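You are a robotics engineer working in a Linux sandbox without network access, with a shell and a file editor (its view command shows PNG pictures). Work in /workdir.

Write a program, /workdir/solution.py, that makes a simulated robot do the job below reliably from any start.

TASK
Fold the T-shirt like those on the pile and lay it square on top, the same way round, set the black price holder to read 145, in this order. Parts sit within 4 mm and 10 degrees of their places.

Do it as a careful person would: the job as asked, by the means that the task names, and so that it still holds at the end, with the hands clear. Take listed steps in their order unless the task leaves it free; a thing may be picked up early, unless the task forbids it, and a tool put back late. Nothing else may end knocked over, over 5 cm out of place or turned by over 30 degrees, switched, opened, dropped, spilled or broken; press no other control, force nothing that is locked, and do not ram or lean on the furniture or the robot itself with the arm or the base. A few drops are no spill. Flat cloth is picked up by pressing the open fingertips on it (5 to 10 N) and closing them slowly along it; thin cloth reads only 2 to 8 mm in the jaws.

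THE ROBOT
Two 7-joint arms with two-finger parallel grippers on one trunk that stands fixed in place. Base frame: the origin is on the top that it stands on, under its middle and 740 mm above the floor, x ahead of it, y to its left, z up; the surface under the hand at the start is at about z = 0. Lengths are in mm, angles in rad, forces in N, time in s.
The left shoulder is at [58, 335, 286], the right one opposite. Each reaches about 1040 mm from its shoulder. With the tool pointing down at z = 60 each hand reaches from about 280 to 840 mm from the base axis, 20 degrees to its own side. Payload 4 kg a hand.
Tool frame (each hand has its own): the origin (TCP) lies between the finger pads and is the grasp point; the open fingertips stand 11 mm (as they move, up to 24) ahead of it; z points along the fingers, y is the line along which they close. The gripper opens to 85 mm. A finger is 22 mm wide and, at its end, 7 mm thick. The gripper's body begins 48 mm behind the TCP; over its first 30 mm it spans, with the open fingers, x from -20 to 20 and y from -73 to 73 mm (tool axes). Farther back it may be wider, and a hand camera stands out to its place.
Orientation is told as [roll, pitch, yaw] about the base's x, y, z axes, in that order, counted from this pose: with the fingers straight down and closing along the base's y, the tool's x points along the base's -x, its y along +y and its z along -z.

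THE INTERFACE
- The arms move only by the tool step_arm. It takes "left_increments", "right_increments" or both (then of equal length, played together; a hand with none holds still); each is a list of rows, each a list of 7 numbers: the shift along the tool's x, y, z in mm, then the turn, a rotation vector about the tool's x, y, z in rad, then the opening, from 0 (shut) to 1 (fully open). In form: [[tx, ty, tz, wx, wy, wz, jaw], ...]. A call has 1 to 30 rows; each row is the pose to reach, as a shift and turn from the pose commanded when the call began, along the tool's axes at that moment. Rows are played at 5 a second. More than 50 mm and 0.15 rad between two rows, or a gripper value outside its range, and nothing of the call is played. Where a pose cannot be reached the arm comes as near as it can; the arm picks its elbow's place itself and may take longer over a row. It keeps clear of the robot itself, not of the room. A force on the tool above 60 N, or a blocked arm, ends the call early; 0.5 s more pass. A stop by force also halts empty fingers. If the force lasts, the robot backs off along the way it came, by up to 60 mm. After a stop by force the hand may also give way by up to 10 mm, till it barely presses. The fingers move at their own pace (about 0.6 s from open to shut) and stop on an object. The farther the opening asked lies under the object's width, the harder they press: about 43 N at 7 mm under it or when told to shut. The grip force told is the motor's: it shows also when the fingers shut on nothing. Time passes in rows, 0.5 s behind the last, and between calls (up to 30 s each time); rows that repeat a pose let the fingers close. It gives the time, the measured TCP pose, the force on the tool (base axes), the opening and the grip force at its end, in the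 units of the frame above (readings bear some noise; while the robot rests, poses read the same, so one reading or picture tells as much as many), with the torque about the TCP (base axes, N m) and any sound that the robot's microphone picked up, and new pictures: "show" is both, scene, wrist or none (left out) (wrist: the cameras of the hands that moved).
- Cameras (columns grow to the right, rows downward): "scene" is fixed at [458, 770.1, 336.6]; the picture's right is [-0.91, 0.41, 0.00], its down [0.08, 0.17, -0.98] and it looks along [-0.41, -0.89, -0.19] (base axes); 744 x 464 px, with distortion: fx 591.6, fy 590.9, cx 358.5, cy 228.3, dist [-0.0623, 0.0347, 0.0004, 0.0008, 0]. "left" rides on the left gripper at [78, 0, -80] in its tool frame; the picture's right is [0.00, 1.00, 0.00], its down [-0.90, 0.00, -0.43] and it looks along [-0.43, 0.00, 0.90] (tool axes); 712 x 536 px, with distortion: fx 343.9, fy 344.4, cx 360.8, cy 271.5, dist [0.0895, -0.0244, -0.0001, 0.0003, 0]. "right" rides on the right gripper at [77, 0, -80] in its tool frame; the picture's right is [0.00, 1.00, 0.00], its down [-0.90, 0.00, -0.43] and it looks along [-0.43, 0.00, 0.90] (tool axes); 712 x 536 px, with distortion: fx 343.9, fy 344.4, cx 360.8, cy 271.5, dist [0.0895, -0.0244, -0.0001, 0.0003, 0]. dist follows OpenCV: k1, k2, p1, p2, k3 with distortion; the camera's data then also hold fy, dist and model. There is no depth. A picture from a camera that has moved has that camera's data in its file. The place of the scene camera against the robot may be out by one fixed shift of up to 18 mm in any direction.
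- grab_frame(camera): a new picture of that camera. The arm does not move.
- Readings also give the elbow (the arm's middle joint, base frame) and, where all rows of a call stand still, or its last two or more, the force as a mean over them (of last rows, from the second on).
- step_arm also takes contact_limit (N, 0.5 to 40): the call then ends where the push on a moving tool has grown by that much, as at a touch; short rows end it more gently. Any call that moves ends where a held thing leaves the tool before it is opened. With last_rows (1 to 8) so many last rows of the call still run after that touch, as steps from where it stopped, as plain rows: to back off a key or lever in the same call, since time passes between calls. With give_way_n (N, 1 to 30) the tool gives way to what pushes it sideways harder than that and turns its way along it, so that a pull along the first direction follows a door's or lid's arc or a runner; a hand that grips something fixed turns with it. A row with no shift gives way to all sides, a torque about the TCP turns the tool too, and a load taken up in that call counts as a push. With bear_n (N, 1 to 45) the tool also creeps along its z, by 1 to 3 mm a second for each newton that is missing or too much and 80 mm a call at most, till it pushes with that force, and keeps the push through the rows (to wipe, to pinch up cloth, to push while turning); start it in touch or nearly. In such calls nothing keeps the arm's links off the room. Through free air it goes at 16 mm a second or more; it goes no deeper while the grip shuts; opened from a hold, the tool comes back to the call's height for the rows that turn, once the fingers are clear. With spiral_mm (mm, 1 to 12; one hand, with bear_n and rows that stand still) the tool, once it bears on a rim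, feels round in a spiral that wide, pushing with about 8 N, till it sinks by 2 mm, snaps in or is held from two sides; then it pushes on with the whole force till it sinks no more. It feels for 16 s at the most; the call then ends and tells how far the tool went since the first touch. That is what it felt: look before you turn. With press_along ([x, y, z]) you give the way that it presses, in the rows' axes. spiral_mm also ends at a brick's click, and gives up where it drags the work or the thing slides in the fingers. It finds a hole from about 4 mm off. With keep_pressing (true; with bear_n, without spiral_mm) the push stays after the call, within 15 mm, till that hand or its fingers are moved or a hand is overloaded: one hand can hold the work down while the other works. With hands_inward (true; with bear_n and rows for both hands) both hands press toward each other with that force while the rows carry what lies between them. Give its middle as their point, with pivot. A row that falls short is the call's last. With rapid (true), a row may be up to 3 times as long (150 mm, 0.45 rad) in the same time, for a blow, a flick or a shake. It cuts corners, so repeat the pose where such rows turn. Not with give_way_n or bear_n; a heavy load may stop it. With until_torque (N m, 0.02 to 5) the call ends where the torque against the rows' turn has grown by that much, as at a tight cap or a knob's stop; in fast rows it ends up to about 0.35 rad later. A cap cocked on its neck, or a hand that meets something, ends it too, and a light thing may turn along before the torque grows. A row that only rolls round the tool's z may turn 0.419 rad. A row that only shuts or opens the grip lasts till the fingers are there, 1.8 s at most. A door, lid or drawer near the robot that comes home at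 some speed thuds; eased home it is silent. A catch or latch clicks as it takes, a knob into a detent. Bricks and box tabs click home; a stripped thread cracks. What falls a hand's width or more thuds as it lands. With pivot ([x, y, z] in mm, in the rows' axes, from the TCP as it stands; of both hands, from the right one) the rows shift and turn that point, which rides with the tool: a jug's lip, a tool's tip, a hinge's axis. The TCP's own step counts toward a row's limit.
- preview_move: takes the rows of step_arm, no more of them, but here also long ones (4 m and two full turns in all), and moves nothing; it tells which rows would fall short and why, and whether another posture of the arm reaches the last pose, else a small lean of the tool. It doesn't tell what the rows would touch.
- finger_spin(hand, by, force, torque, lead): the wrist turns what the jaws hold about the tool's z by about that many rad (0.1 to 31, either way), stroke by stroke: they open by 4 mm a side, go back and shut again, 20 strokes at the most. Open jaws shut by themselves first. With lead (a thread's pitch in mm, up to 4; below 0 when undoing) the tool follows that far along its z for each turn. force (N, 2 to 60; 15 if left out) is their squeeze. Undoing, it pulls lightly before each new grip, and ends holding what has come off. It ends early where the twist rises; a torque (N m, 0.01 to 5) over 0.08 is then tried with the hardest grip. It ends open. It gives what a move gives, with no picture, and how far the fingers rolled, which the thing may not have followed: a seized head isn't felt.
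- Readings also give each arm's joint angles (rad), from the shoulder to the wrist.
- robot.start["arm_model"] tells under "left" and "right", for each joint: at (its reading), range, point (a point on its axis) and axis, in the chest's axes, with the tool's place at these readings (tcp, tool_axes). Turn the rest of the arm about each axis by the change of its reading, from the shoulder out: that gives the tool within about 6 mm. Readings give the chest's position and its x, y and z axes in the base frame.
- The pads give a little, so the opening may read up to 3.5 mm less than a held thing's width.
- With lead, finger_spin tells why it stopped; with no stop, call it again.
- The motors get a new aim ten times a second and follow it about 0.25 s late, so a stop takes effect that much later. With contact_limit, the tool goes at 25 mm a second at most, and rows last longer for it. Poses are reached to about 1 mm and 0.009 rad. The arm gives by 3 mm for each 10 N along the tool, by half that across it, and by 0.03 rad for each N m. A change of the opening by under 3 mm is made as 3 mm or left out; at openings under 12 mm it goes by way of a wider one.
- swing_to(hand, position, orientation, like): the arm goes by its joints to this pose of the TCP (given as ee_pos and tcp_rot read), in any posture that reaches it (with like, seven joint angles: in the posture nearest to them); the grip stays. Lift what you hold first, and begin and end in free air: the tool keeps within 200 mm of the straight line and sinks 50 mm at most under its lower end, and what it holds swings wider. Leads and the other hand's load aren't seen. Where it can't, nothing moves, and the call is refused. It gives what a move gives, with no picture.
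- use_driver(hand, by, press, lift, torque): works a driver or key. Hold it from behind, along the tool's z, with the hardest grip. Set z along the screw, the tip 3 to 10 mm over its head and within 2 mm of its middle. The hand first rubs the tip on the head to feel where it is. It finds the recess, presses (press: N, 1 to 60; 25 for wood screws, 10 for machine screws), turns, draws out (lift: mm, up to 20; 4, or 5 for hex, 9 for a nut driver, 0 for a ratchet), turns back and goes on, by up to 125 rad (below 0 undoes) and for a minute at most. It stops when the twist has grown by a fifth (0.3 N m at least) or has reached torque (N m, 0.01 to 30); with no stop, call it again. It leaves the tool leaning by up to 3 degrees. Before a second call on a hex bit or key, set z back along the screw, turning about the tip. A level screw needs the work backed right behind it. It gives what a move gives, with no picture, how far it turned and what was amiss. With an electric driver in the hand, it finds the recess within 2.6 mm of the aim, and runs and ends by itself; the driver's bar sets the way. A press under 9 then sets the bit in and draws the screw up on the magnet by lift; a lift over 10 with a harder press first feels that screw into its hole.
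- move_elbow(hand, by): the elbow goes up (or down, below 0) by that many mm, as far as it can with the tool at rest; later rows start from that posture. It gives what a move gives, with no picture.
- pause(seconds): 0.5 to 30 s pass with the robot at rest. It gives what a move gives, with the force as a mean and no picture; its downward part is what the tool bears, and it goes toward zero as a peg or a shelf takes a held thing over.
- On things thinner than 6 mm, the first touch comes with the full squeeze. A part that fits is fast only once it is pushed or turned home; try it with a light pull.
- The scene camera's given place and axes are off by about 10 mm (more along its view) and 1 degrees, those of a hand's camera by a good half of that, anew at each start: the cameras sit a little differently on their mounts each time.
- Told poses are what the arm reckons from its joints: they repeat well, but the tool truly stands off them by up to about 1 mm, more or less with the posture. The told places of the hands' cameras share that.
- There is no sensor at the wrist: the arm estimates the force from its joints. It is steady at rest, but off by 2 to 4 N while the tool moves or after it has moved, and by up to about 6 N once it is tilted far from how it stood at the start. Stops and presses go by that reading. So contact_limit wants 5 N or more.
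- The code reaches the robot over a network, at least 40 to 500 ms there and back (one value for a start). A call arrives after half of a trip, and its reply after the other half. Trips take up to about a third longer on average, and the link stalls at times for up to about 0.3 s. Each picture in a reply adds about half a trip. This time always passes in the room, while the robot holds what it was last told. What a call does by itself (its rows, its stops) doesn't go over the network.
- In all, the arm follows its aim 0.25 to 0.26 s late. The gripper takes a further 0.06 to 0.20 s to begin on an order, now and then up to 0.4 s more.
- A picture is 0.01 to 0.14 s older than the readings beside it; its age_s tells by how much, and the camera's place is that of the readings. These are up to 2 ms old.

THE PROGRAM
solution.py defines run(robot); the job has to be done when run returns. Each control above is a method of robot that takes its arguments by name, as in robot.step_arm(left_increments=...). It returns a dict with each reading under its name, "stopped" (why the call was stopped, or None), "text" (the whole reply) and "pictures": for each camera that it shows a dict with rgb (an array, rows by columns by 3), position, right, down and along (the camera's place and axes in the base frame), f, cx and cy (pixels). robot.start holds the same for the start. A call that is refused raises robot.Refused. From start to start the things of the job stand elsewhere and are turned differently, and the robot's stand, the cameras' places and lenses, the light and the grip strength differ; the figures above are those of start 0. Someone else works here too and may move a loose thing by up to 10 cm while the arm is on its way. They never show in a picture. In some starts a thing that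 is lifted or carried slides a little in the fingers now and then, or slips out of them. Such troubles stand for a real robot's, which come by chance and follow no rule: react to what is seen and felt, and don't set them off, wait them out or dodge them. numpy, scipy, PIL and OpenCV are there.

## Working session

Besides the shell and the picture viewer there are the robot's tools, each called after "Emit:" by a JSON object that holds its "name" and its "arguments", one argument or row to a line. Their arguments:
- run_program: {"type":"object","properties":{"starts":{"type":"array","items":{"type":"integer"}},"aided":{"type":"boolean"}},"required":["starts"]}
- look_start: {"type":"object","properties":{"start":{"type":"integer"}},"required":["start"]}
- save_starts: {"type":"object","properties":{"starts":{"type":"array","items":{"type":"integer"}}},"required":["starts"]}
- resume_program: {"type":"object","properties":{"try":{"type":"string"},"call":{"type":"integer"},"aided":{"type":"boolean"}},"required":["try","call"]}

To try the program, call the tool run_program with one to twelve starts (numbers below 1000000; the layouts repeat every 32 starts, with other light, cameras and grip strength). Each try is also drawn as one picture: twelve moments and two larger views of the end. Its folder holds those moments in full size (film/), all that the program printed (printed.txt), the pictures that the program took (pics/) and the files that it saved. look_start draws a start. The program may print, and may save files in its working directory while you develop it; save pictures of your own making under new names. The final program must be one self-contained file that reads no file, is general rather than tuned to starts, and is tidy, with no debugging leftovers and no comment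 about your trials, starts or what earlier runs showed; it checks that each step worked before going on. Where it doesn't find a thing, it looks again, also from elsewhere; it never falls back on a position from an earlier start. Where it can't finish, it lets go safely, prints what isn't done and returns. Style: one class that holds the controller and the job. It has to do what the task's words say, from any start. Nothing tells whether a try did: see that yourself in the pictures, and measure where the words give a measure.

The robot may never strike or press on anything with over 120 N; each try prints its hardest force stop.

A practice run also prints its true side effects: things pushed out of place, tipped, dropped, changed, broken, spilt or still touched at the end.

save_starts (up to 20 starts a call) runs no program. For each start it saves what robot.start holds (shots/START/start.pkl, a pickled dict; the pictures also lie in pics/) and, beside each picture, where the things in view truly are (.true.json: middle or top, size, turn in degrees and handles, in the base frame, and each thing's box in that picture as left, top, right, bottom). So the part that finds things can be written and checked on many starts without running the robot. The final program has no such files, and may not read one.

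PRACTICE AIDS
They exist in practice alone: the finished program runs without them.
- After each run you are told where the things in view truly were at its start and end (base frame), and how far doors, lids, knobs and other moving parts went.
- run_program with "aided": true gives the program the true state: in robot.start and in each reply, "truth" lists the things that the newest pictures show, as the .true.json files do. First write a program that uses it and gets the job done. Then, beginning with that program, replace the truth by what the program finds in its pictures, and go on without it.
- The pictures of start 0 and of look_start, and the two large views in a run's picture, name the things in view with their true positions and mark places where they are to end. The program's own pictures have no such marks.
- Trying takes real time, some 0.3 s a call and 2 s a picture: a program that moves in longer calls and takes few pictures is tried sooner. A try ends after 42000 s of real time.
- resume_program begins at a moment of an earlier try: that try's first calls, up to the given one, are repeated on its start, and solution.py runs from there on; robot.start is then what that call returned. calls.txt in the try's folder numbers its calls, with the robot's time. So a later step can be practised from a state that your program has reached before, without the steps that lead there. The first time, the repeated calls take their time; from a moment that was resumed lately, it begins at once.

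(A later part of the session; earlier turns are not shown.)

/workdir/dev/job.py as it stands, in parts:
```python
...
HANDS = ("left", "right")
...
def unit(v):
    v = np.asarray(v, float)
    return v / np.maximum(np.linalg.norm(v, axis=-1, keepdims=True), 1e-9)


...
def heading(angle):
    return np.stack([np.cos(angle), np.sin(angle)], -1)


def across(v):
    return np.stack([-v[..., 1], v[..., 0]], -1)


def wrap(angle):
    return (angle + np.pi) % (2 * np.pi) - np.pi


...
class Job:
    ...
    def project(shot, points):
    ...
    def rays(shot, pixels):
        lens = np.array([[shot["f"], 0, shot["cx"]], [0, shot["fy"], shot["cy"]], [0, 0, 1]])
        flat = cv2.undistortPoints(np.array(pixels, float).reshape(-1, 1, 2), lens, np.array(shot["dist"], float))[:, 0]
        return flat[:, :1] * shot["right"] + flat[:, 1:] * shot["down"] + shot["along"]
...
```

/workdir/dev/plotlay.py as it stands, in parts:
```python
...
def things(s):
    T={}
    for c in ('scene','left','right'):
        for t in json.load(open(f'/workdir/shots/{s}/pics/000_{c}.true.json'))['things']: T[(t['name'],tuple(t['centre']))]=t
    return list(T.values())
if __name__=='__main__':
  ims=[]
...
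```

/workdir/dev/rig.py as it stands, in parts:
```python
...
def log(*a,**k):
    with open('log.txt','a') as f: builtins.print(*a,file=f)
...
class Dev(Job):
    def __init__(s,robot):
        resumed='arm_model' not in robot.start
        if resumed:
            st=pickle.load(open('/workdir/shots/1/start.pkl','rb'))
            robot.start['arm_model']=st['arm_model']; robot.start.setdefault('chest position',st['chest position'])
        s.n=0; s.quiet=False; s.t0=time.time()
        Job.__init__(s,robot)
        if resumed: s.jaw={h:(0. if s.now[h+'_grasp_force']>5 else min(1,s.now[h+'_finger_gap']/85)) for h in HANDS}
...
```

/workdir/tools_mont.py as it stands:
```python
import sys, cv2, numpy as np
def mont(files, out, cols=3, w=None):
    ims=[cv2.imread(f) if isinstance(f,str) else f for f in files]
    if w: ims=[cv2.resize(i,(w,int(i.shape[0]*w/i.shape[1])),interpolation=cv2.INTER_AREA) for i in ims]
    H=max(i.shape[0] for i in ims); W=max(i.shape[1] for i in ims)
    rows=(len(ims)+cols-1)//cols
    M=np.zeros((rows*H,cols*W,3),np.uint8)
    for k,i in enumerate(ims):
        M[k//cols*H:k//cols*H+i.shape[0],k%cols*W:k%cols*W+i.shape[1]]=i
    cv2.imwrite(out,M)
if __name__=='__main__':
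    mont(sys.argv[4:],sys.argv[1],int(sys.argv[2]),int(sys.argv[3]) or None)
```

View /workdir/view/b.jpg

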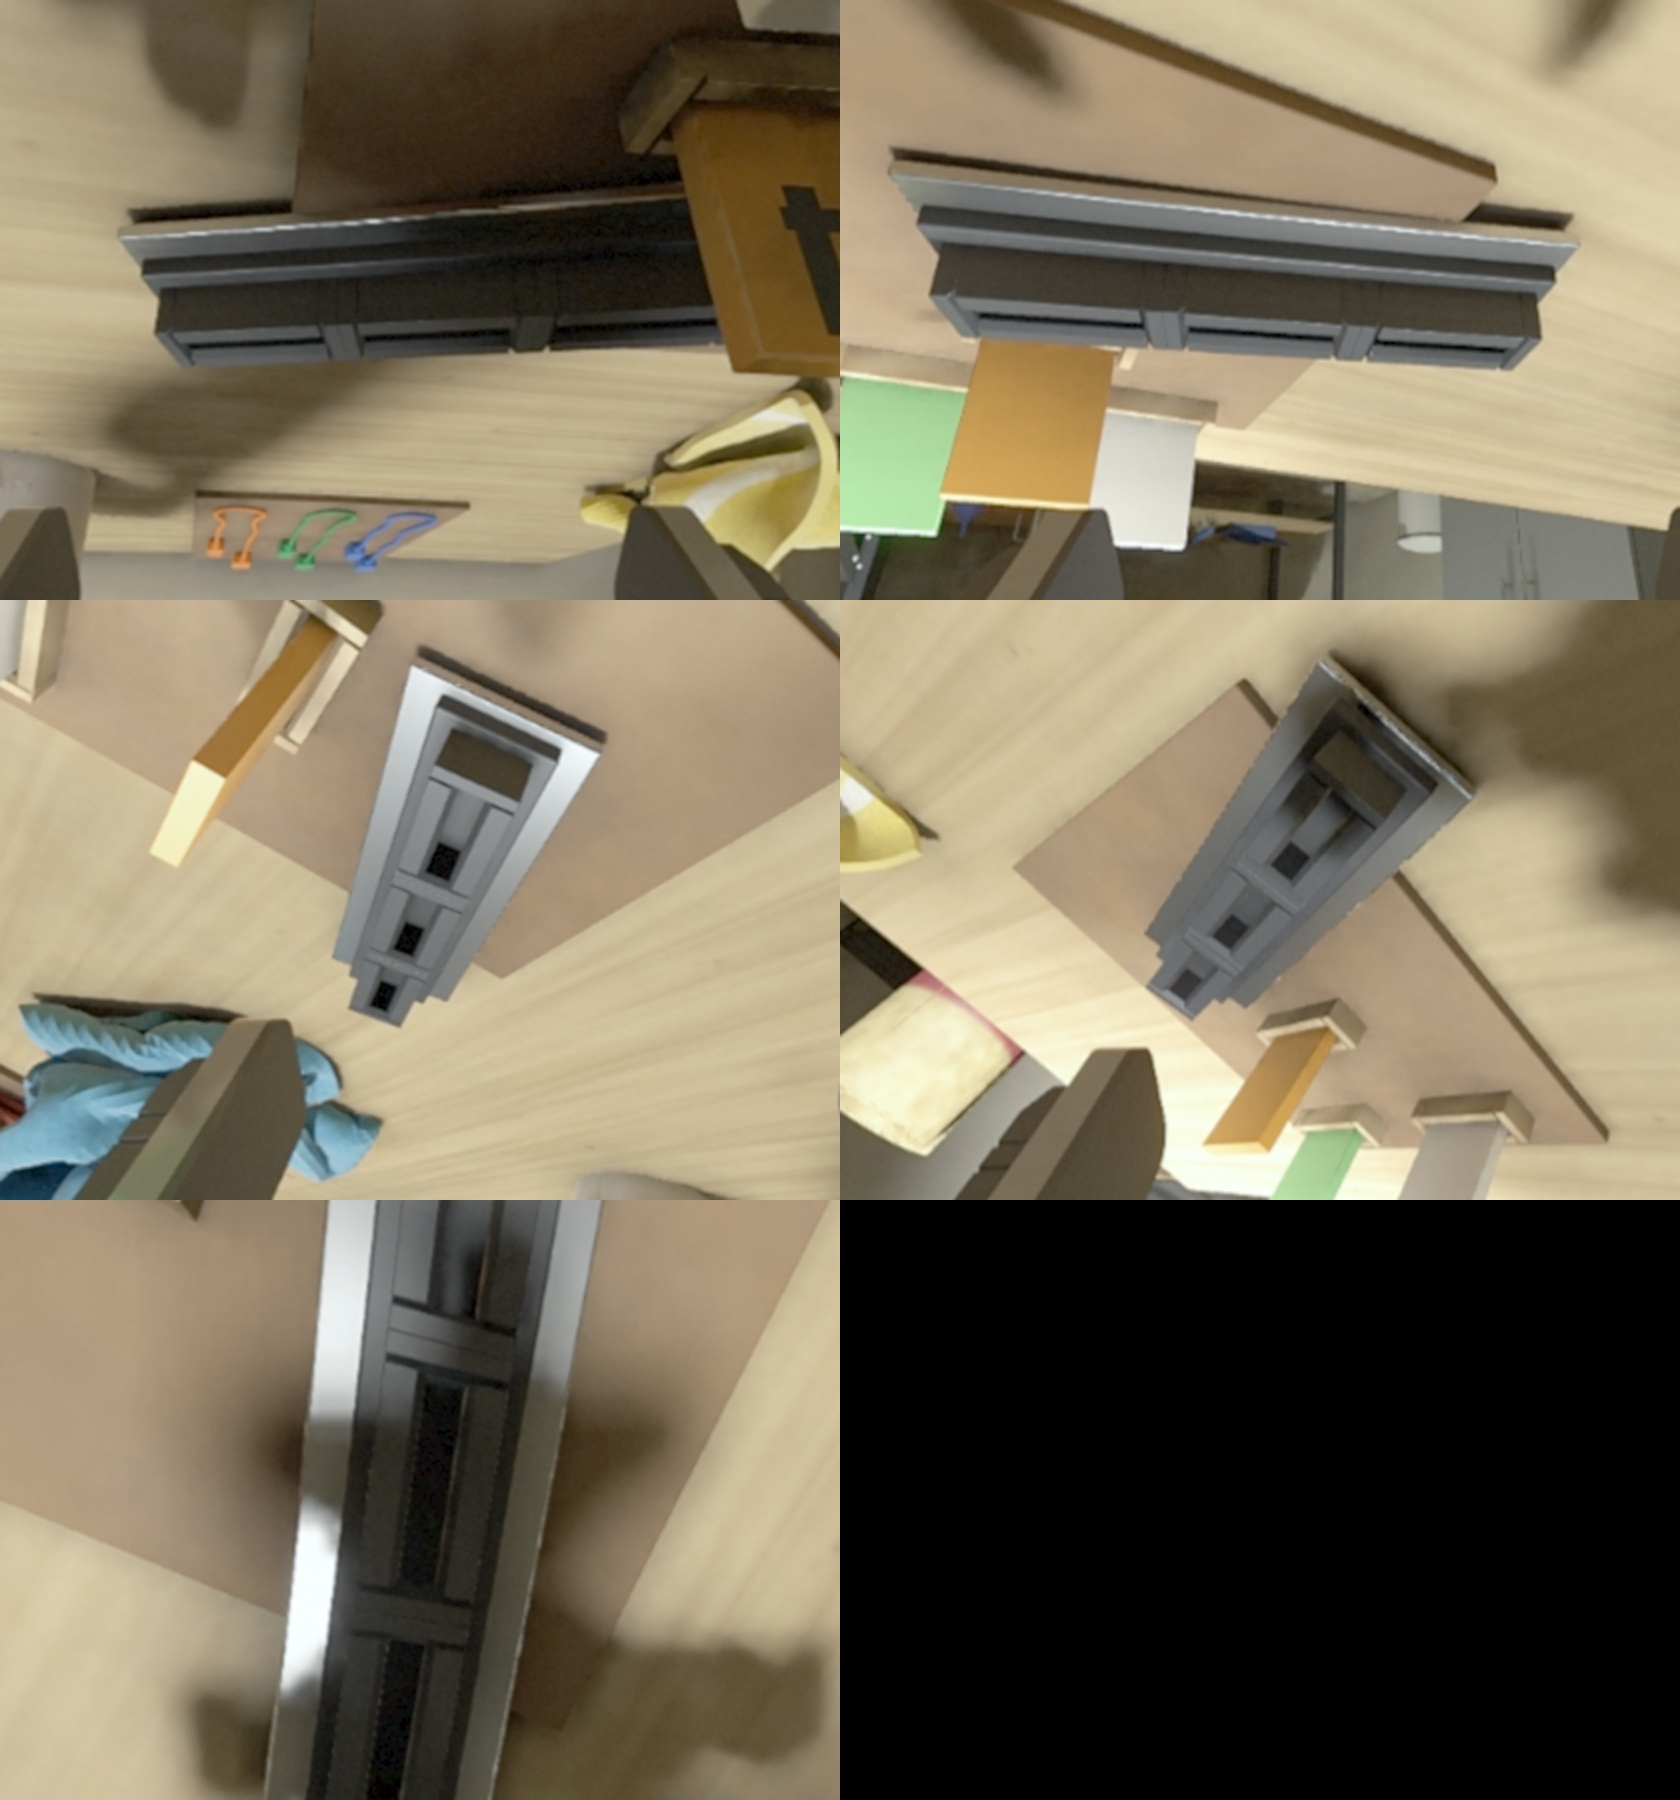

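```bash
cd /workdir
cat > dev/cal.py <<'EOF'
from rig import *
import glob
from scipy.optimize import least_squares
def load(run,hand,n=None):
    out=[]
    for f in sorted(glob.glob(f'/workdir/runs/{run}/m*_{hand}.pkl'))[:n]:
        c,T,now=pickle.load(open(f,'rb')); c=dict(c); c['truth']=T; c['now']=now
        for k in('position','right','down','along'): c[k]=np.array(c[k],float)
        out.append(c)
    return out
def mounted(shot,fix):
    frame=np.array([shot['right'],shot['down'],shot['along']])
    right,down,along=Rotation.from_rotvec(fix[3:]/400).as_matrix()@frame
    return {**shot,'position':shot['position']+fix[:3]@frame,'right':right,'down':down,'along':along}
def ground(shot,px,z=0):
    r=Job.rays(shot,px); return shot['position']+r*((z-shot['position'][2])/r[:,2:])
def calibrate(shots,step=1.5,verbose=False):
    mid=np.mean([s['position'][:2] for s in shots],0); fix=np.zeros(6)
    g=np.stack(np.meshgrid(*[np.arange(m-360,m+360,step) for m in mid],[0],indexing='ij'),-1)[:,:,0]
    for reach,scales in((24,(8,3,1.5)),(5,(1,.6))):
        views=[]
        for s in shots:
            uv=Job.project(mounted(s,fix),g).astype(np.float32)
            grey=np.log(cv2.GaussianBlur(s['rgb'].astype(np.float32).mean(2),(0,0),.7)+12)
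            im=cv2.remap(grey,uv[...,0],uv[...,1],cv2.INTER_LINEAR)
            ok=(uv[...,0]>2)&(uv[...,0]<709)&(uv[...,1]>2)&((uv[...,1]<335)|((abs(uv[...,0]-s['cx'])<100)&(uv[...,1]<533)))
            d=cv2.GaussianBlur(im,(0,0),.8)-cv2.GaussianBlur(im,(0,0),4)
            views.append((np.tanh(d/.02),cv2.erode(ok.astype(np.uint8),np.ones((41,41))),uv))
        M=[]; r=18
        for i,j in itertools.combinations(range(len(shots)),2):
            (a,oa,ua),(b,ob,ub)=views[i],views[j]; ok=oa&ob; m=r+reach; ok[:m]=ok[-m-1:]=0; ok[:,:m]=ok[:,-m-1:]=0
            pts=cv2.goodFeaturesToTrack(a,120,.02,14,mask=ok,blockSize=15)
            A=[];B=[]
            for x,y in ([] if pts is None else pts[:,0].astype(int)):
                sc=cv2.matchTemplate(b[y-m:y+m+1,x-m:x+m+1],a[y-r:y+r+1,x-r:x+r+1],cv2.TM_CCOEFF_NORMED)
                _,best,_,(u,v)=cv2.minMaxLoc(sc)
                if best>.55 and 0<u<2*reach and 0<v<2*reach:
                    gy,gx=np.gradient(sc[v-1:v+2,u-1:u+2].astype(float)); w=sc[v-1:v+2,u-1:u+2].astype(float)
                    H=np.array([[w[0,1]-2*w[1,1]+w[2,1],(w[0,0]+w[2,2]-w[0,2]-w[2,0])/4],[0,w[1,0]-2*w[1,1]+w[1,2]]]); H[1,0]=H[0,1]
                    if np.linalg.eigvalsh(H)[1]>-.008: continue
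                    d=np.array([v,u])-reach-np.linalg.solve(H,[gy[1,1],gx[1,1]])
                    A.append(g[y,x]); B.append(g[y,x]+np.r_[d*step,0])
            if A: M.append((i,j,Job.project(mounted(shots[i],fix),A),Job.project(mounted(shots[j],fix),B)))
        def res(f): 
            S=[mounted(s,f) for s in shots]
            return np.concatenate([ground(S[i],a)-ground(S[j],b) for i,j,a,b in M])[:,:2]
        for sc in scales:
            for _ in range(4):
                r0=res(fix); J=np.stack([res(fix+e)-r0 for e in np.eye(6)],-1).reshape(-1,6)
                w=np.repeat(1/(1+(r0**2).sum(1)/sc**2)**2,2)
                fix=fix-np.linalg.solve(J.T@(w[:,None]*J)+.05*np.eye(6),J.T@(w*r0.ravel())+.05*fix)
        e=np.linalg.norm(res(fix),axis=1)
        if verbose: print('   n',len(e),'in1',(e<1).sum(),'in2',(e<2).sum(),fix.round(1),end=';')
    return fix
if __name__=='__main__':
    for s in (0,1,2,4,5,6,7,8,9,10,11,12):
        for h in HANDS:
            t=time.time(); print(s,h[0],end=''); calibrate(load(f'028_start{s}',h,5),verbose=True); print(round(time.time()-t,1))
EOF
cd dev && python3 cal.py
```

```text
0 l   n 876 in1 364 in2 600 [-3.8  7.9 -1.8  2.8  1.3  3.8];   n 787 in1 369 in2 572 [-3.8  7.3 -1.5  3.4  1.6  3.1];0.8
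0 r   n 952 in1 546 in2 691 [-1.1 -4.5  1.2  1.6 -0.3  2.2];   n 781 in1 520 in2 676 [-1.  -4.5  1.1  1.6 -0.2  2.3];0.7
1 l   n 787 in1 116 in2 231 [-0.4  1.5  3.   2.  -2.   2.4];   n 352 in1 115 in2 225 [-0.4  0.7  2.9  2.6 -1.8  1.8];0.7
1 r   n 771 in1 364 in2 486 [-1.2 -3.7  2.8  1.  -1.2 -5.2];   n 649 in1 336 in2 501 [-0.6 -3.6  2.5  1.1 -0.7 -5.3];0.7
2 l   n 730 in1 155 in2 218 [ 1.   3.9 -8.3 -0.2 -2.1 -0.5];   n 329 in1 146 in2 206 [ 1.2  3.9 -8.2 -0.2 -1.8 -0.7];0.7
2 r   n 783 in1 426 in2 552 [-1.5 -5.4  0.3  0.4 -1.  -3.2];   n 678 in1 415 in2 565 [-1.  -5.1  0.   0.2 -0.6 -3.1];0.8
4 l   n 747 in1 197 in2 279 [ 2.8 -3.4  1.2 -1.8 -0.5  0.5];   n 308 in1 148 in2 216 [ 2.8 -3.   1.1 -2.1 -0.6  0.5];0.8
4 r   n 785 in1 365 in2 518 [-1.6  2.8 -0.9  0.4 -2.3  1. ];   n 646 in1 348 in2 498 [-1.4  2.9 -1.   0.4 -2.1  0.9];0.7
5 l   n 720 in1 170 in2 236 [ 1.4  2.9  1.8  4.5 -0.6  1.1];   n 372 in1 172 in2 245 [ 1.1  3.   2.1  4.3 -0.7  1. ];0.7
5 r   n 799 in1 403 in2 533 [-1.9 -0.4  5.9  3.2  1.6 -2.1];   n 688 in1 385 in2 529 [-1.7 -0.2  5.5  3.1  1.7 -1.9];0.7
6 l   n 702 in1 135 in2 210 [-1.7  0.2 -0.5 -0.2  0.4  0.4];   n 331 in1 128 in2 211 [-1.3 -0.1 -0.4  0.1  0.7  0.4];0.7
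6 r   n 728 in1 358 in2 499 [-0.2  3.5 -0.7  1.9  3.1  0.6];   n 643 in1 355 in2 511 [-0.5  3.5 -0.7  1.9  2.9  0.7];0.7
7 l   n 756 in1 168 in2 232 [2.7 1.2 7.7 4.1 0.3 4.4];   n 358 in1 161 in2 230 [2.9 1.5 6.7 4.1 0.4 4.6];0.7
7 r   n 759 in1 452 in2 567 [ 1.5 -4.1  6.2 -1.1  2.2 -2.6];   n 687 in1 443 in2 573 [ 1.8 -4.   6.  -1.1  2.4 -2.6];0.7
8 l   n 715 in1 214 in2 286 [ 0.   5.3  4.1  1.6  2.2 -1.7];   n 383 in1 190 in2 265 [ 0.2  5.   3.7  1.9  2.2 -1.6];0.7
8 r   n 760 in1 391 in2 524 [ 1.  -0.3 15.   4.4  5.6  4.7];   n 680 in1 394 in2 538 [ 1.4 -0.2 14.7  4.4  5.9  4.5];0.7
9 l   n 780 in1 208 in2 286 [-5.9  5.9 -2.5 -0.6  0.6 -1. ];   n 408 in1 177 in2 253 [-5.8  6.  -2.5 -0.7  0.7 -1. ];0.7
9 r   n 833 in1 465 in2 586 [-3.9 -0.8 -4.3  1.6  3.8  4.8];   n 785 in1 497 in2 634 [-4.1 -0.7 -4.4  1.6  3.6  4.8];0.7
10 l   n 723 in1 176 in2 247 [ -3.8  -5.2 -10.7  -0.6  -0.8  -0.1];   n 318 in1 151 in2 215 [ -2.9  -4.7 -10.8  -0.9   0.   -0.5];0.7
10 r   n 797 in1 423 in2 565 [-0.1  6.1 -5.6  0.6  2.1  0.2];   n 717 in1 434 in2 571 [-0.1  6.3 -5.7  0.5  2.1  0.2];0.7
11 l   n 658 in1 141 in2 203 [ 1.4  4.  -9.4  2.6 -3.4 -3.5];   n 317 in1 138 in2 192 [ 1.6  4.1 -9.6  2.6 -3.2 -3.4];0.7
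11 r   n 758 in1 453 in2 561 [ 1.4 -0.3 -5.4  1.4 -0.8 -0.9];   n 653 in1 435 in2 545 [ 1.6 -0.2 -5.6  1.4 -0.6 -0.8];0.7
12 l   n 764 in1 212 in2 273 [-2.5  5.8 -2.8 -0.6 -1.8 -2.4];   n 404 in1 207 in2 280 [-2.1  5.7 -2.8 -0.6 -1.5 -2.4];0.7
12 r   n 803 in1 378 in2 539 [-2.1 -5.9  7.9 -1.4 -2.   1.8];   n 672 in1 367 in2 557 [-2.  -5.7  7.8 -1.6 -1.8  1.6];0.7
```

```bash
cd /workdir/dev && cat > t5.py <<'EOF'
from cal import *
for s in (0,1,2,4,5,6,7,8,9,10,11,12):
    h='left' if s==0 else 'right'; S=load(f'028_start{s}',h); fix=calibrate(S[:5]); out=[]
    for f in (fix*0,fix):
        E=[]
        for c in S[5:]:
            m=mounted(c,f)
            for t in c['truth']:
                if t['name']!='number tile': continue
                a=np.radians(t['yaw']); R=Rotation.from_euler('z',a).as_matrix()
                P=np.array(list(itertools.product((-18,18),(-3,3),(-29,29))))@R.T+t['centre']
                uv=Job.project(m,P); box=np.r_[uv.min(0),uv.max(0)]
                if box[0]<3 or box[1]<3 or box[2]>708 or box[3]>530: continue
                d=(box-t['box']); dist=(np.array(t['centre'])-m['position'])@m['along']
                E.append(np.r_[(d[:2]+d[2:])/2*dist/344,(d[2:]-d[:2])])
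        E=np.array(E); out.append(f"mean {E.mean(0).round(1)} sd {E[:,:2].std(0).round(1)}")
    print(s,len(E),*out)
EOF
python3 t5.py
```

```text
Traceback (most recent call last):
  File "/workdir/dev/t5.py", line 14, in <module>
    d=(box-t['box']); dist=(np.array(t['centre'])-m['position'])@m['along']
           ~^^^^^^^
KeyError: 'box'
```

```bash
cd /workdir/dev && ls ../runs/028_start9/pics | tail -8; cat ../runs/028_start9/pics/$(ls ../runs/028_start9/pics | tail -1) | head -c 600
```

```text
024_right.json
024_right.png
026_right.json
026_right.png
029_right.json
029_right.png
031_right.json
031_right.png
�PNG

IHDR����IDATx^d�ݲt�ҥ��ޟt��W�G�	L��8�`m Ѩ����������VջV��9#<܇���9������������?��?������_�Ƚ��;t���˟�����{�Ǐ�����9w��������x�/�H�?���/�M�����\F���#���������w�?��3��ki;��vp�y�NNk=�H��~��?�/4~}�_>B
ƻ�iǾ�=��KFp���v8�;���4I�K^1��ĘC~�Hd�������\3v-��S�E�S�}���-Wܴsן�2�3�4�ִ�W�ttM3ll����^h��]� 'g��Z"�D��'o`����fLn����R�3�;���>����O�7�Ҧp��{	m�Ra�(�NP���N�\0d���@��H�6�����W�}C��������V9"?J����\z�+�oNŁ�(B��l�iJ���9<$��Q?�p�����ZH'���ǽ������������������?���>�C��?�������]A;�N�uw�aͷ�C���p���
```

```bash
cd /workdir/dev && python3 - <<'EOF'
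from plotlay import things
for s in range(32):
    h=[t for t in things(s) if t['name']=='price holder']
    print(s,[(t['centre'][2],t['tilt'],t['foot_top_z']) for t in h],end=' | ')
EOF
cat > t5.py <<'EOF'
from cal import *
from tools_mont import mont
S=load('028_start5','right'); fix=calibrate(S[:5]); V=S[5:8]+load('029_start5','right')[2:]
a=np.radians(-70); u=np.r_[heading(a),0]; v=np.r_[across(heading(a)),0]; k=5
ims=[]
for c in (V[0],V[2],V[5]):
    m=mounted(c,fix); print((m['position']-[336,-494,18])@np.array([u,v,UP]).T)
    for z in (-10,13):
        g=np.array([336,-494,18.+z])+np.arange(-90,90,1/k)[None,:,None]*u+np.arange(-35,35,1/k)[:,None,None]*v
        uv=Job.project(m,g).astype(np.float32); im=cv2.remap(c['rgb'],uv[...,0],uv[...,1],cv2.INTER_CUBIC)[...,::-1]; im=(255*(im/255.)**.45).astype(np.uint8)
        for x in range(-80,90,10):
            for y in range(-30,35,10): cv2.circle(im,((x+90)*k,(y+35)*k),1+(x==0 or y==0),(0,0,255),-1)
        ims.append(im)
mont(ims,'/workdir/view/b.jpg',2)
EOF
python3 t5.py
```

```text
0 [(18.0, 1, [3.0, 33.0])] | 1 [(19.0, 10, [-1.0, 39.0])] | 2 [(18.0, 1, [3.0, 33.0])] | 3 [(17.0, 2, [2.0, 33.0])] | 4 [(17.0, 3, [0.0, 34.0])] | 5 [(18.0, 1, [3.0, 33.0])] | 6 [(18.0, 1, [3.0, 33.0])] | 7 [(17.0, 2, [2.0, 33.0])] | 8 [(18.0, 2, [2.0, 33.0])] | 9 [(17.0, 3, [0.0, 34.0])] | 10 [(17.0, 4, [0.0, 35.0])] | 11 [(17.0, 4, [0.0, 35.0])] | 12 [(17.0, 3, [0.0, 34.0])] | 13 [(17.0, 4, [0.0, 35.0])] | 14 [(18.0, 2, [2.0, 33.0])] | 15 [(18.0, 3, [0.0, 35.0])] | 16 [(19.0, 0, [6.0, 32.0])] | 17 [(18.0, 3, [1.0, 34.0])] | 18 [(17.0, 3, [0.0, 35.0])] | 19 [(17.0, 2, [1.0, 34.0])] | 20 [(18.0, 5, [-1.0, 36.0])] | 21 [(18.0, 2, [2.0, 34.0])] | 22 [(18.0, 3, [0.0, 35.0])] | 23 [(19.0, 0, [6.0, 32.0])] | 24 [(18.0, 2, [3.0, 33.0])] | 25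 [(17.0, 3, [0.0, 35.0])] | 26 [(17.0, 4, [0.0, 34.0])] | 27 [(19.0, 0, [6.0, 32.0])] | 28 [(18.0, 1, [3.0, 33.0])] | 29 [(17.0, 4, [0.0, 35.0])] | 30 [(19.0, 0, [6.0, 32.0])] | 31 [(19.0, 0, [6.0, 32.0])] | [ -0.17  74.09 191.53]
[-73.9   -2.34 191.64]
[ -1.23   2.41 144.46]
```

View /workdir/view/b.jpg

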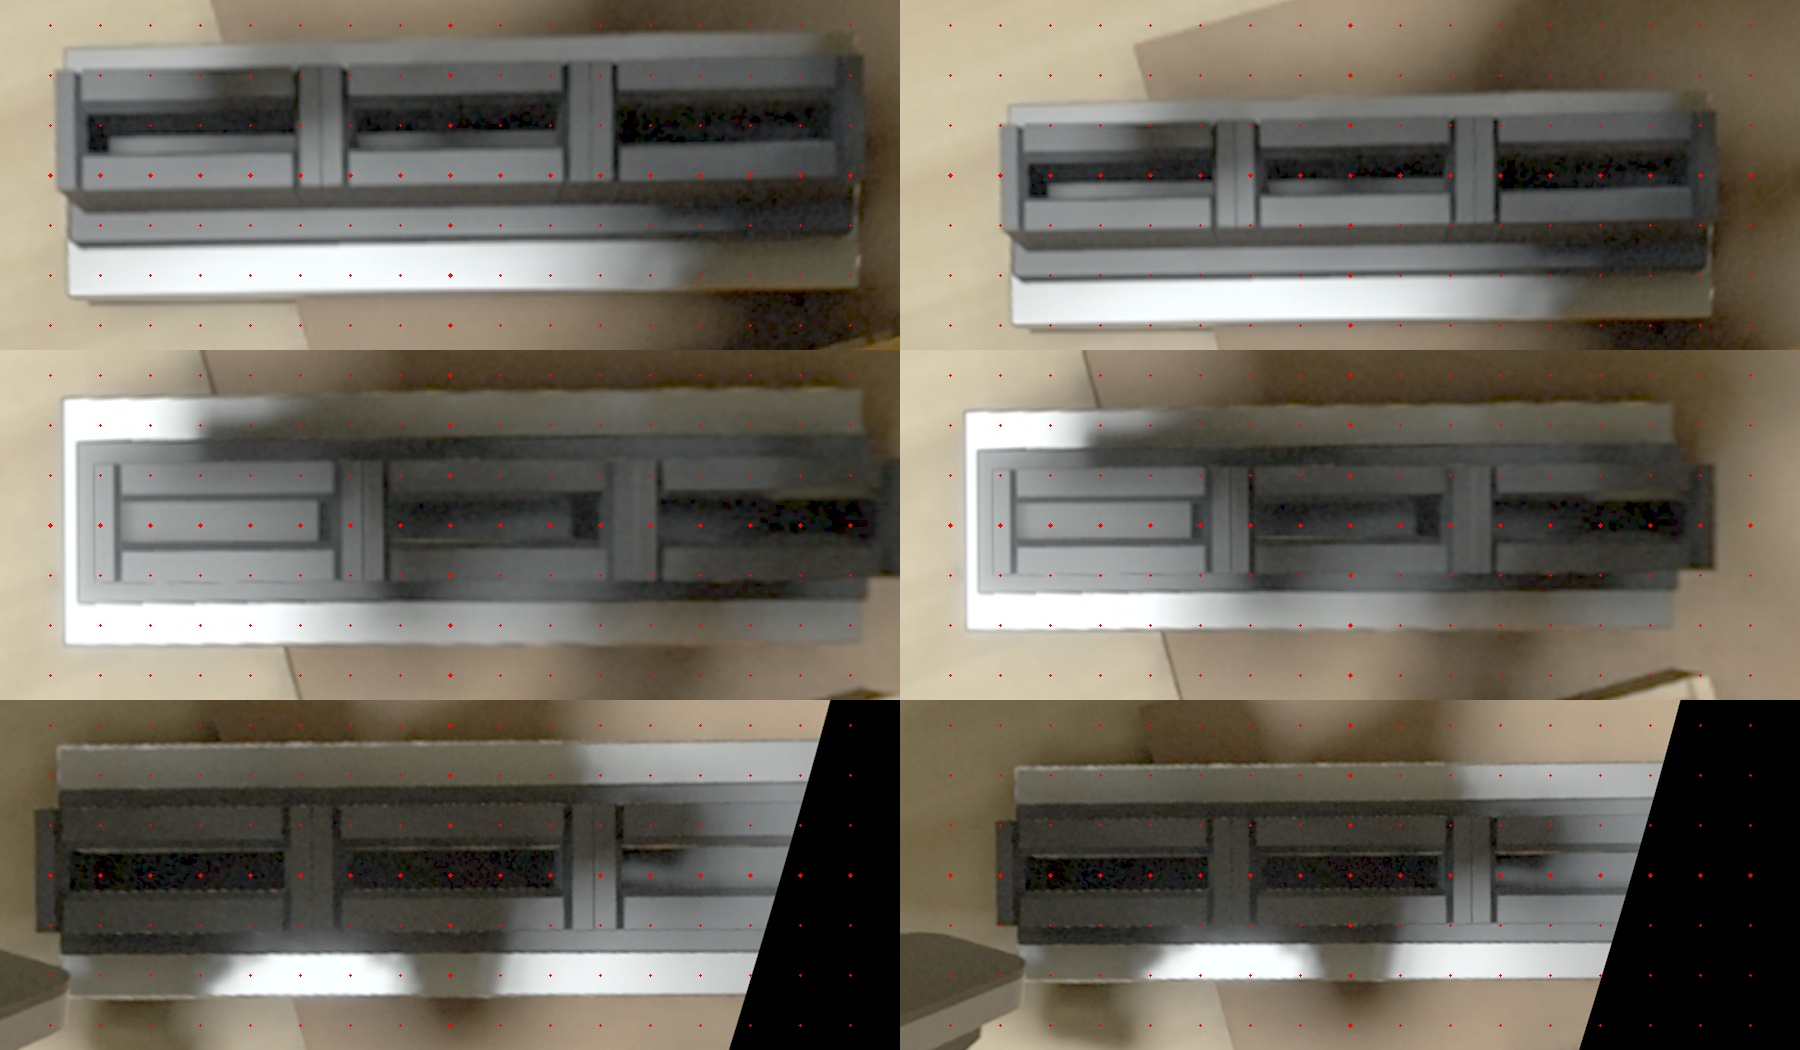

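```bash
cd /workdir/dev
cat > t5.py <<'EOF'
from cal import *
from tools_mont import mont
ims=[]
for s in (0,6,10):
    S=[]
    for h in HANDS:
        L=load(f'028_start{s}',h,5); fix=calibrate(L); S+=[mounted(c,fix) for c in L]
    for z in (3,66):
        g=np.stack(np.meshgrid(np.arange(-60,700,1.5),np.arange(-820,440,1.5),[z],indexing='ij'),-1)[:,:,0]; st=[]
        for c in S:
            uv=Job.project(c,g).astype(np.float32); im=cv2.remap(c['rgb'],uv[...,0],uv[...,1],cv2.INTER_LINEAR).astype(np.float32)
            ok=(uv[...,0]>2)&(uv[...,0]<709)&(uv[...,1]>2)&((uv[...,1]<335)|((abs(uv[...,0]-c['cx'])<100)&(uv[...,1]<533)))
            im[~ok]=np.nan; st.append(im)
        ims.append(np.nan_to_num(np.nanmedian(st,0)).astype(np.uint8)[...,::-1])
mont(ims,'/workdir/view/b.jpg',2)
EOF
python3 t5.py 2>/dev/null
```

```text
(no output)
```

View /workdir/view/b.jpg

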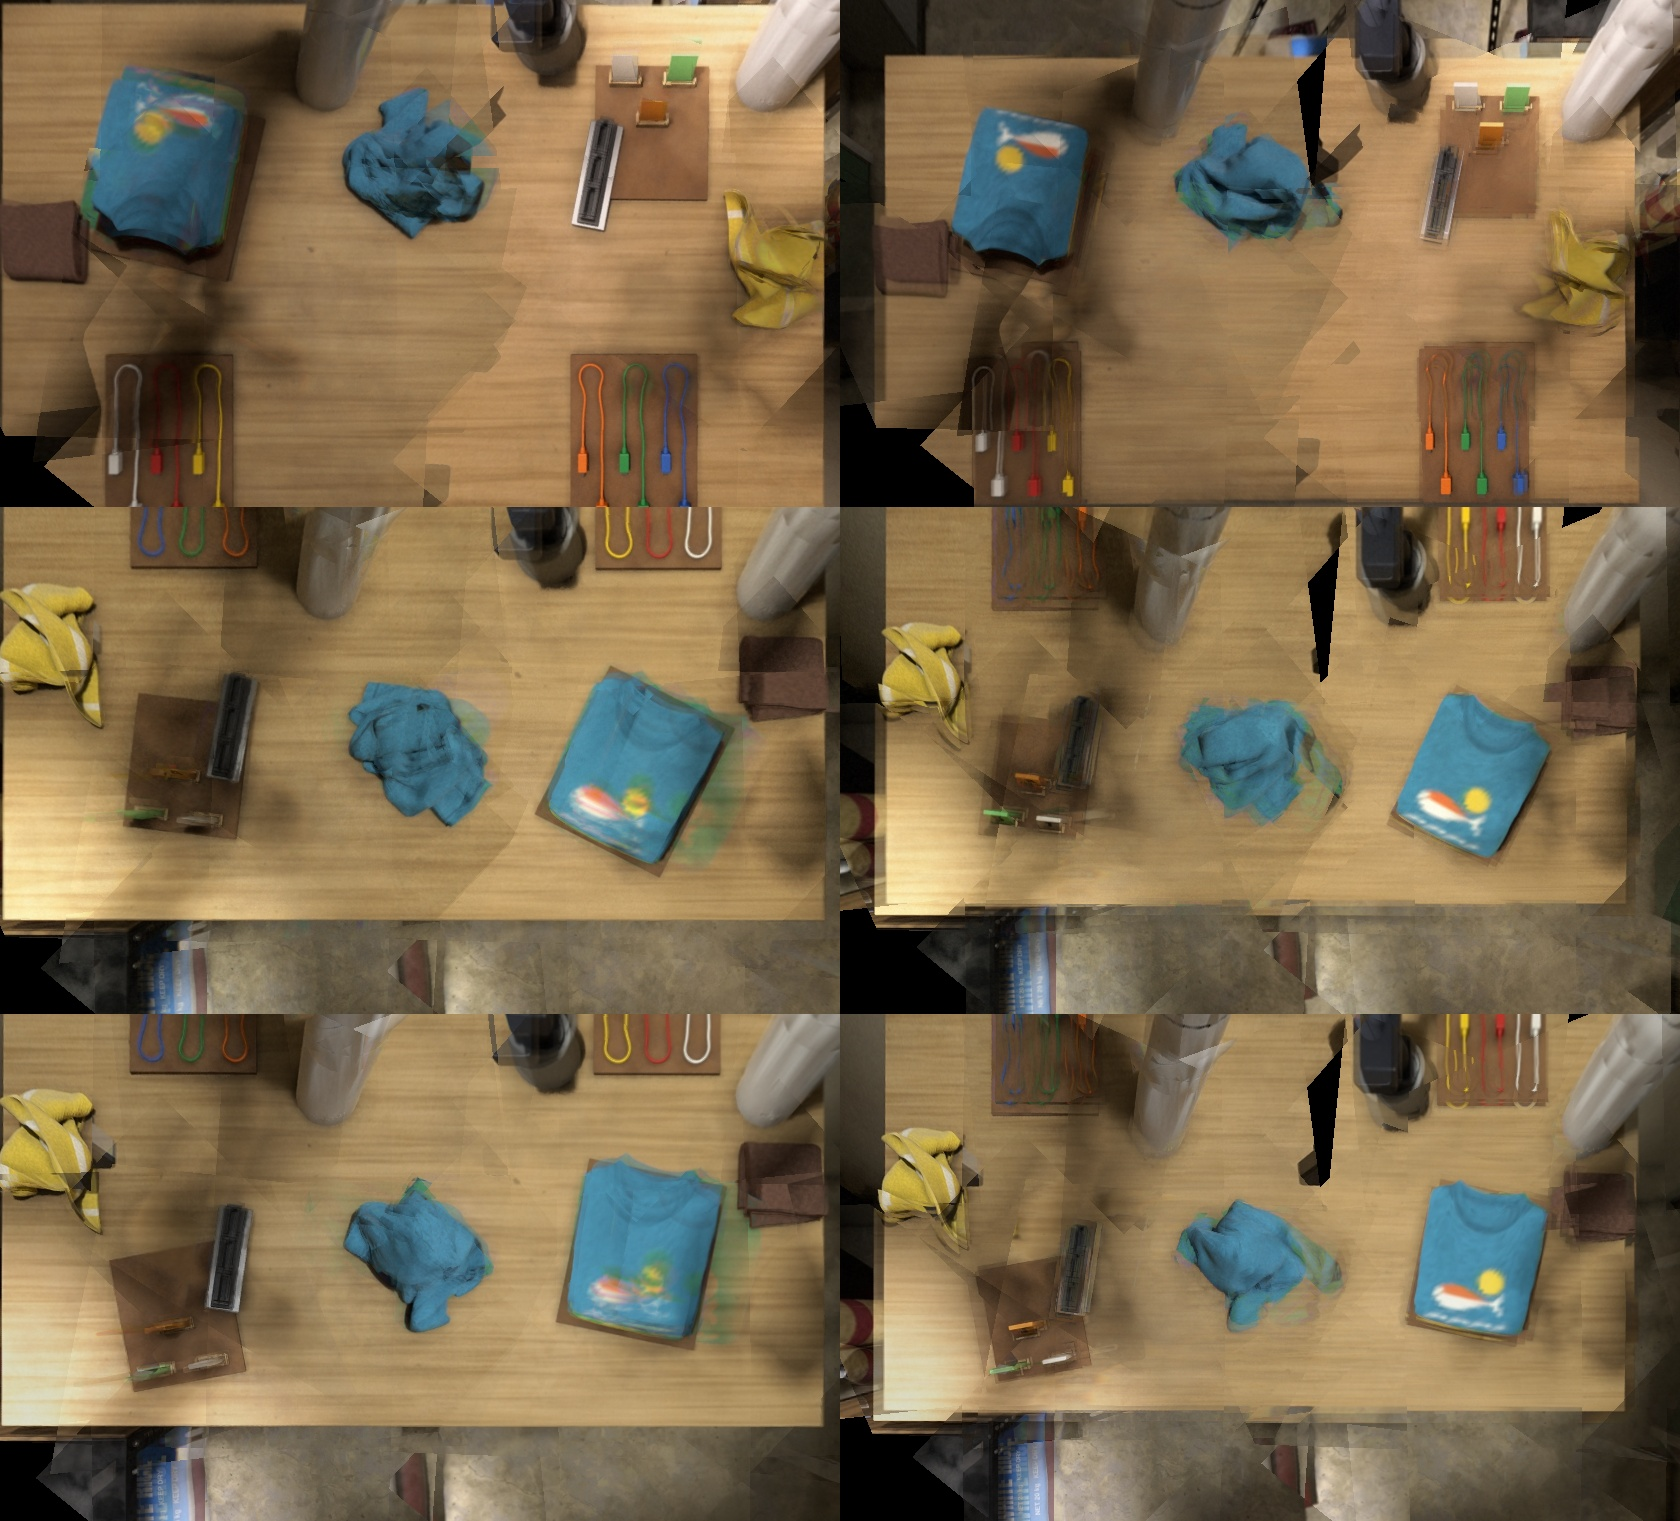

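```bash
cd /workdir/dev && cat > see.py <<'EOF'
from cal import *
CELL=2.0
GRID=np.stack(np.meshgrid(np.arange(-80,780,CELL),np.arange(-820,820,CELL),indexing='ij'),-1)
def lift(xy,z): return np.concatenate([xy,np.broadcast_to(z,xy.shape[:-1])[...,None]],-1)
def sample(shot,points,image=None):
    image=shot['rgb'] if image is None else image
    uv=Job.project(shot,points).astype(np.float32); u,v=uv[...,0],uv[...,1]
    out=cv2.remap(image,u,v,cv2.INTER_LINEAR).astype(np.float32)
    h,w=image.shape[:2]
    out[(u<1)|(u>w-2)|(v<1)|(v>h-2)|((v>335)&(abs(u-shot['cx'])>100))]=np.nan
    return out
def overhead(shots,z,grid=GRID):
    st=np.sort([sample(s,lift(grid,z)) for s in shots],0); n=np.isfinite(st).sum(0,keepdims=True)
    return np.nan_to_num(np.take_along_axis(st,np.maximum(n-1,0)//2,0)+np.take_along_axis(st,n//2-(n==len(st))*0,0))[0]/2
def blue(rgb):
    r,g,b=np.moveaxis(rgb.astype(np.float32),-1,0)
    return (b>1.25*r+4)&(g>1.15*r+2)&(b<1.75*g+4)&(g<1.3*b)
def warmth(rgb): return (rgb[...,0]-rgb[...,2])/(rgb.sum(-1)+20)
def patches(mask,least):
    cs,_=cv2.findContours(cv2.morphologyEx(mask.astype(np.uint8),cv2.MORPH_OPEN,np.ones((3,3))),cv2.RETR_EXTERNAL,cv2.CHAIN_APPROX_NONE)
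    return [cv2.drawContours(np.zeros(mask.shape,np.uint8),[c],0,1,-1)>0 for c in sorted(cs,key=cv2.contourArea,reverse=True) if cv2.contourArea(c)*CELL**2>least]
def search(score,mean,spread,rounds=10,count=300):
    rng=np.random.default_rng(0); mean=np.array(mean,float); shape=np.diag(np.array(spread,float))
    for _ in range(rounds):
        trials=mean+np.r_[np.zeros((1,len(mean))),rng.standard_normal((count,len(mean)))]@shape
        sc=score(trials); best=trials[np.argsort(-sc)[:count//10]]
        shape=np.linalg.cholesky(.75*np.cov(best.T)+.25*shape.T@shape).T; mean=best.mean(0)
    return mean,score(mean[None])[0]
def frames(places): return Rotation.from_euler('ZYX',np.atleast_2d(places)[:,3:6]).as_matrix()
def ring(hx,hy,z,x=0):
    c=np.array([[x-hx,-hy,z],[x+hx,-hy,z],[x+hx,hy,z],[x-hx,hy,z]],float); return np.stack([c,np.roll(c,-1,0)],1)
HOLDER=np.concatenate([ring(78,25,-23),ring(78,25,-23),ring(75,16,-18),ring(72,10.5,0)]+[ring(19.6,4.2,0,x) for x in(-48,0,48)])
TILE=np.concatenate([ring(18,3,0),ring(18,3,0),np.stack([ring(18,3,0)[:,0],ring(18,3,-40)[:,0]],1)])
def fit_edges(shots,edges,guess,spread,blurs=(2.,.7)):
    n=[max(2,int(np.linalg.norm(b-a)/7)) for a,b in edges]
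    P=np.concatenate([np.linspace(a,b,k+2)[1:-1] for (a,b),k in zip(edges,n)]); T=np.repeat(unit(edges[:,1]-edges[:,0]),n,0)
    place=np.array(guess,float); spread=np.array(spread,float)
    for blur in blurs:
        views=[]; R=frames(place)[0]
        for s in shots:
            im=cv2.GaussianBlur(np.log(cv2.GaussianBlur(s['rgb'].astype(np.float32),(0,0),.5)+12),(0,0),blur)
            gy,gx=np.gradient(im,axis=(0,1)); W=place[:3]+P@R.T
            nr=across(unit(Job.project(s,W+T@R.T)-Job.project(s,W)))
            views.append((s,np.dstack([(gx*gx).sum(2),2*(gx*gy).sum(2),(gy*gy).sum(2)])*blur,np.c_[nr[:,0]**2,nr[:,0]*nr[:,1],nr[:,1]**2]))
        def score(pl):
            W=pl[:,None,:3]+P@frames(pl).swapaxes(1,2); tot=0
            for s,im,w in views:
                r=np.sqrt(np.maximum(np.nan_to_num((sample(s,W,im)*w).sum(-1)),0)); tot=tot+(r/(r+.12)).mean(1)
            return tot/len(views)
        place,q=search(score,place,spread); spread=spread*.3
    return place,q
def bar(angle,hx,hy,cell,x=0,y=0,size=None):
    k=np.arange(-size,size+1)*cell; g=np.stack(np.meshgrid(k,k,indexing='ij'),-1); e=heading(angle)
    m=np.clip((hx-abs(g@e-x))/cell+.5,0,1)*np.clip((hy-abs(g@across(e)-y))/cell+.5,0,1); return (m/m.sum()).astype(np.float32)
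def find_holder(shots):
    im=overhead(shots,14); w=warmth(im); wood=np.median(w[im.sum(-1)>60])
    grey=np.clip(1.6-2*abs(w)/wood,0,1)*(im.sum(-1)>0); warm=np.clip(2*w/wood-.6,0,1); best=(-9,)
    for a in np.arange(0,np.pi,.1):
        outer=bar(a,94,41,CELL,size=52); outer=(outer>0)&(bar(a,82,29,CELL,size=52)==0)
        sc=cv2.filter2D(grey.astype(np.float32),-1,bar(a,74,20,CELL,size=52))+cv2.filter2D(warm.astype(np.float32),-1,(outer/outer.sum()).astype(np.float32))
        i=np.unravel_index(sc.argmax(),sc.shape); best=max(best,(sc[i],*GRID[i],a))
    return best
def find_tiles(shots,near,z=64):
    k=np.arange(-300,300,1.5); grid=np.stack(np.meshgrid(near[0]+k,near[1]+k,indexing='ij'),-1)
    im=np.log(overhead(shots,z,grid)+12); A=np.arange(0,np.pi,.13); S=[]
    for a in A:
        f=lambda *p:cv2.filter2D(im,-1,bar(a,*p[:2],1.5,*p[2:],size=18))
        mid=f(16,2); d=[np.linalg.norm(mid-f(*p),axis=-1) for p in((16,1.5,0,5.5),(16,1.5,0,-5.5),(3,2,23,0),(3,2,-23,0))]
        S.append(np.min(d,0)+np.mean(d,0)*.3-np.linalg.norm(f(7,2,8,0)-f(7,2,-8,0),axis=-1)*.5-(mid.mean(-1)<np.minimum(f(16,1.5,0,5.5),f(16,1.5,0,-5.5)).mean(-1)))
    S=np.array(S); sc=S.max(0); out=[]
    for _ in range(6):
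        i=np.unravel_index(sc.argmax(),sc.shape); out.append((sc[i],*grid[i],A[S[:,i[0],i[1]].argmax()])); sc[np.linalg.norm(grid-grid[i],axis=-1)<30]=-9
    return np.array(out)
if __name__=='__main__':
    from plotlay import things
    for s in (0,1,2,4,5,6,7,8,9,10,11,12):
        S=[];C=[]
        for h in HANDS:
            L=load(f'028_start{s}',h); fix=calibrate(L[:5]); S+=[mounted(c,fix) for c in L[:5]]; C+=[mounted(c,fix) for c in L[5:]]
        T=things(s); ho=[t for t in T if t['name']=='price holder'][0]; t0=time.time()
        q,x,y,a=find_holder(S); p,q2=fit_edges(C[:3],HOLDER,[x,y,31,a,0,0],[3,3,2,.04,.03,.05])
        cen=p[:3]-13*frames(p)[0][:,2]; da=lambda a,b:round(np.degrees(wrap(2*(a-np.radians(b)))/2),1)
        print(s,f'q{q:.2f}',(np.r_[x,y]-ho['centre'][:2]).round(),da(a,ho['yaw']),f'| q{q2:.2f}',(cen-ho['centre']).round(1),da(p[3],ho['yaw']),np.degrees(p[4:]).round(1),ho['tilt'],end=' | ')
        tl=np.array([t['centre'][:2] for t in T if t['name']=='number tile'])
        print(' '.join(f"{c[0]:.2f}:{np.linalg.norm(tl-c[1:3],axis=1).min():.0f}" for c in find_tiles(S,p)),round(time.time()-t0,1))
EOF
python3 see.py
```

```text
0 q1.98 [3. 0.] 2.9 | q0.60 [ 0.1 -0.1 -0.9] -0.2 [-1.5 -0.2] 1 | 2.50:248 2.01:214 1.99:219 1.78:236 1.73:208 1.61:248 5.4
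1 q1.89 [2. 2.] 2.0 | q0.57 [-1.  -0.3  2. ] 0.1 [-1.4 -7.5] 10 | 1.53:264 1.26:2 1.22:189 1.07:271 1.04:252 1.01:1 5.2
2 q1.95 [2. 3.] 1.1 | q0.59 [-0.9 -0.7 -0. ] 0.3 [1.2 3. ] 1 | 2.20:201 2.08:210 1.63:272 1.47:178 1.45:25 1.39:99 5.3
4 q1.84 [5. 3.] -0.4 | q0.58 [-0.   0.6  1.3] -0.2 [-2.9 -1.8] 3 | 1.53:273 1.43:221 1.38:3 1.12:222 1.11:193 1.10:1 5.2
5 q1.98 [0. 2.] -1.1 | q0.58 [-0.9 -0.8  0.7] -0.4 [2.3 0.7] 1 | 2.17:222 1.78:299 1.61:2 1.53:186 1.23:303 1.17:196 4.9
6 q1.94 [5. 2.] 1.9 | q0.59 [ 1.3 -0.2  1.8] 0.3 [1.7 0.3] 1 | 1.63:3 1.57:253 1.26:249 1.12:153 1.11:1 1.08:172 5.1
7 q1.74 [4. 2.] -0.9 | q0.57 [-0.4 -0.6  0.6] -0.5 [-1.5 -4. ] 2 | 1.71:223 1.59:269 1.26:2 1.18:207 1.07:286 1.00:194 5.2
8 q1.89 [2. 3.] 2.4 | q0.57 [-0.7 -1.   1.1] -0.4 [-1.9 -1.5] 2 | 2.33:215 1.96:207 1.89:189 1.83:256 1.32:4 1.21:257 5.1
9 q1.74 [-343.  495.] -35.4 | q0.00 [-345.3  495.3    0. ] -36.9 [-1.8 -1.4] 3 | 2.60:915 2.51:545 2.20:807 2.04:554 2.00:583 1.99:524 5.5
10 q1.98 [ 2. -1.] -0.1 | q0.62 [-0.3 -0.3 -0.1] 0.5 [2.7 4.2] 4 | 1.61:160 1.52:196 1.51:288 1.40:3 1.24:1 1.20:185 5.4
11 q1.74 [3. 3.] 0.6 | q0.59 [ 0.5 -0.3 -0.5] 0.2 [-2.2 -5.2] 4 | 1.73:239 1.72:268 1.56:3 1.49:122 1.41:268 1.17:217 5.1
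12 q1.98 [3. 2.] -0.9 | q0.56 [-0.9  0.1  0.5] 0.1 [3.1 3.3] 3 | 1.56:266 1.47:275 1.46:3 1.42:241 1.41:97 1.34:177 5.4
```

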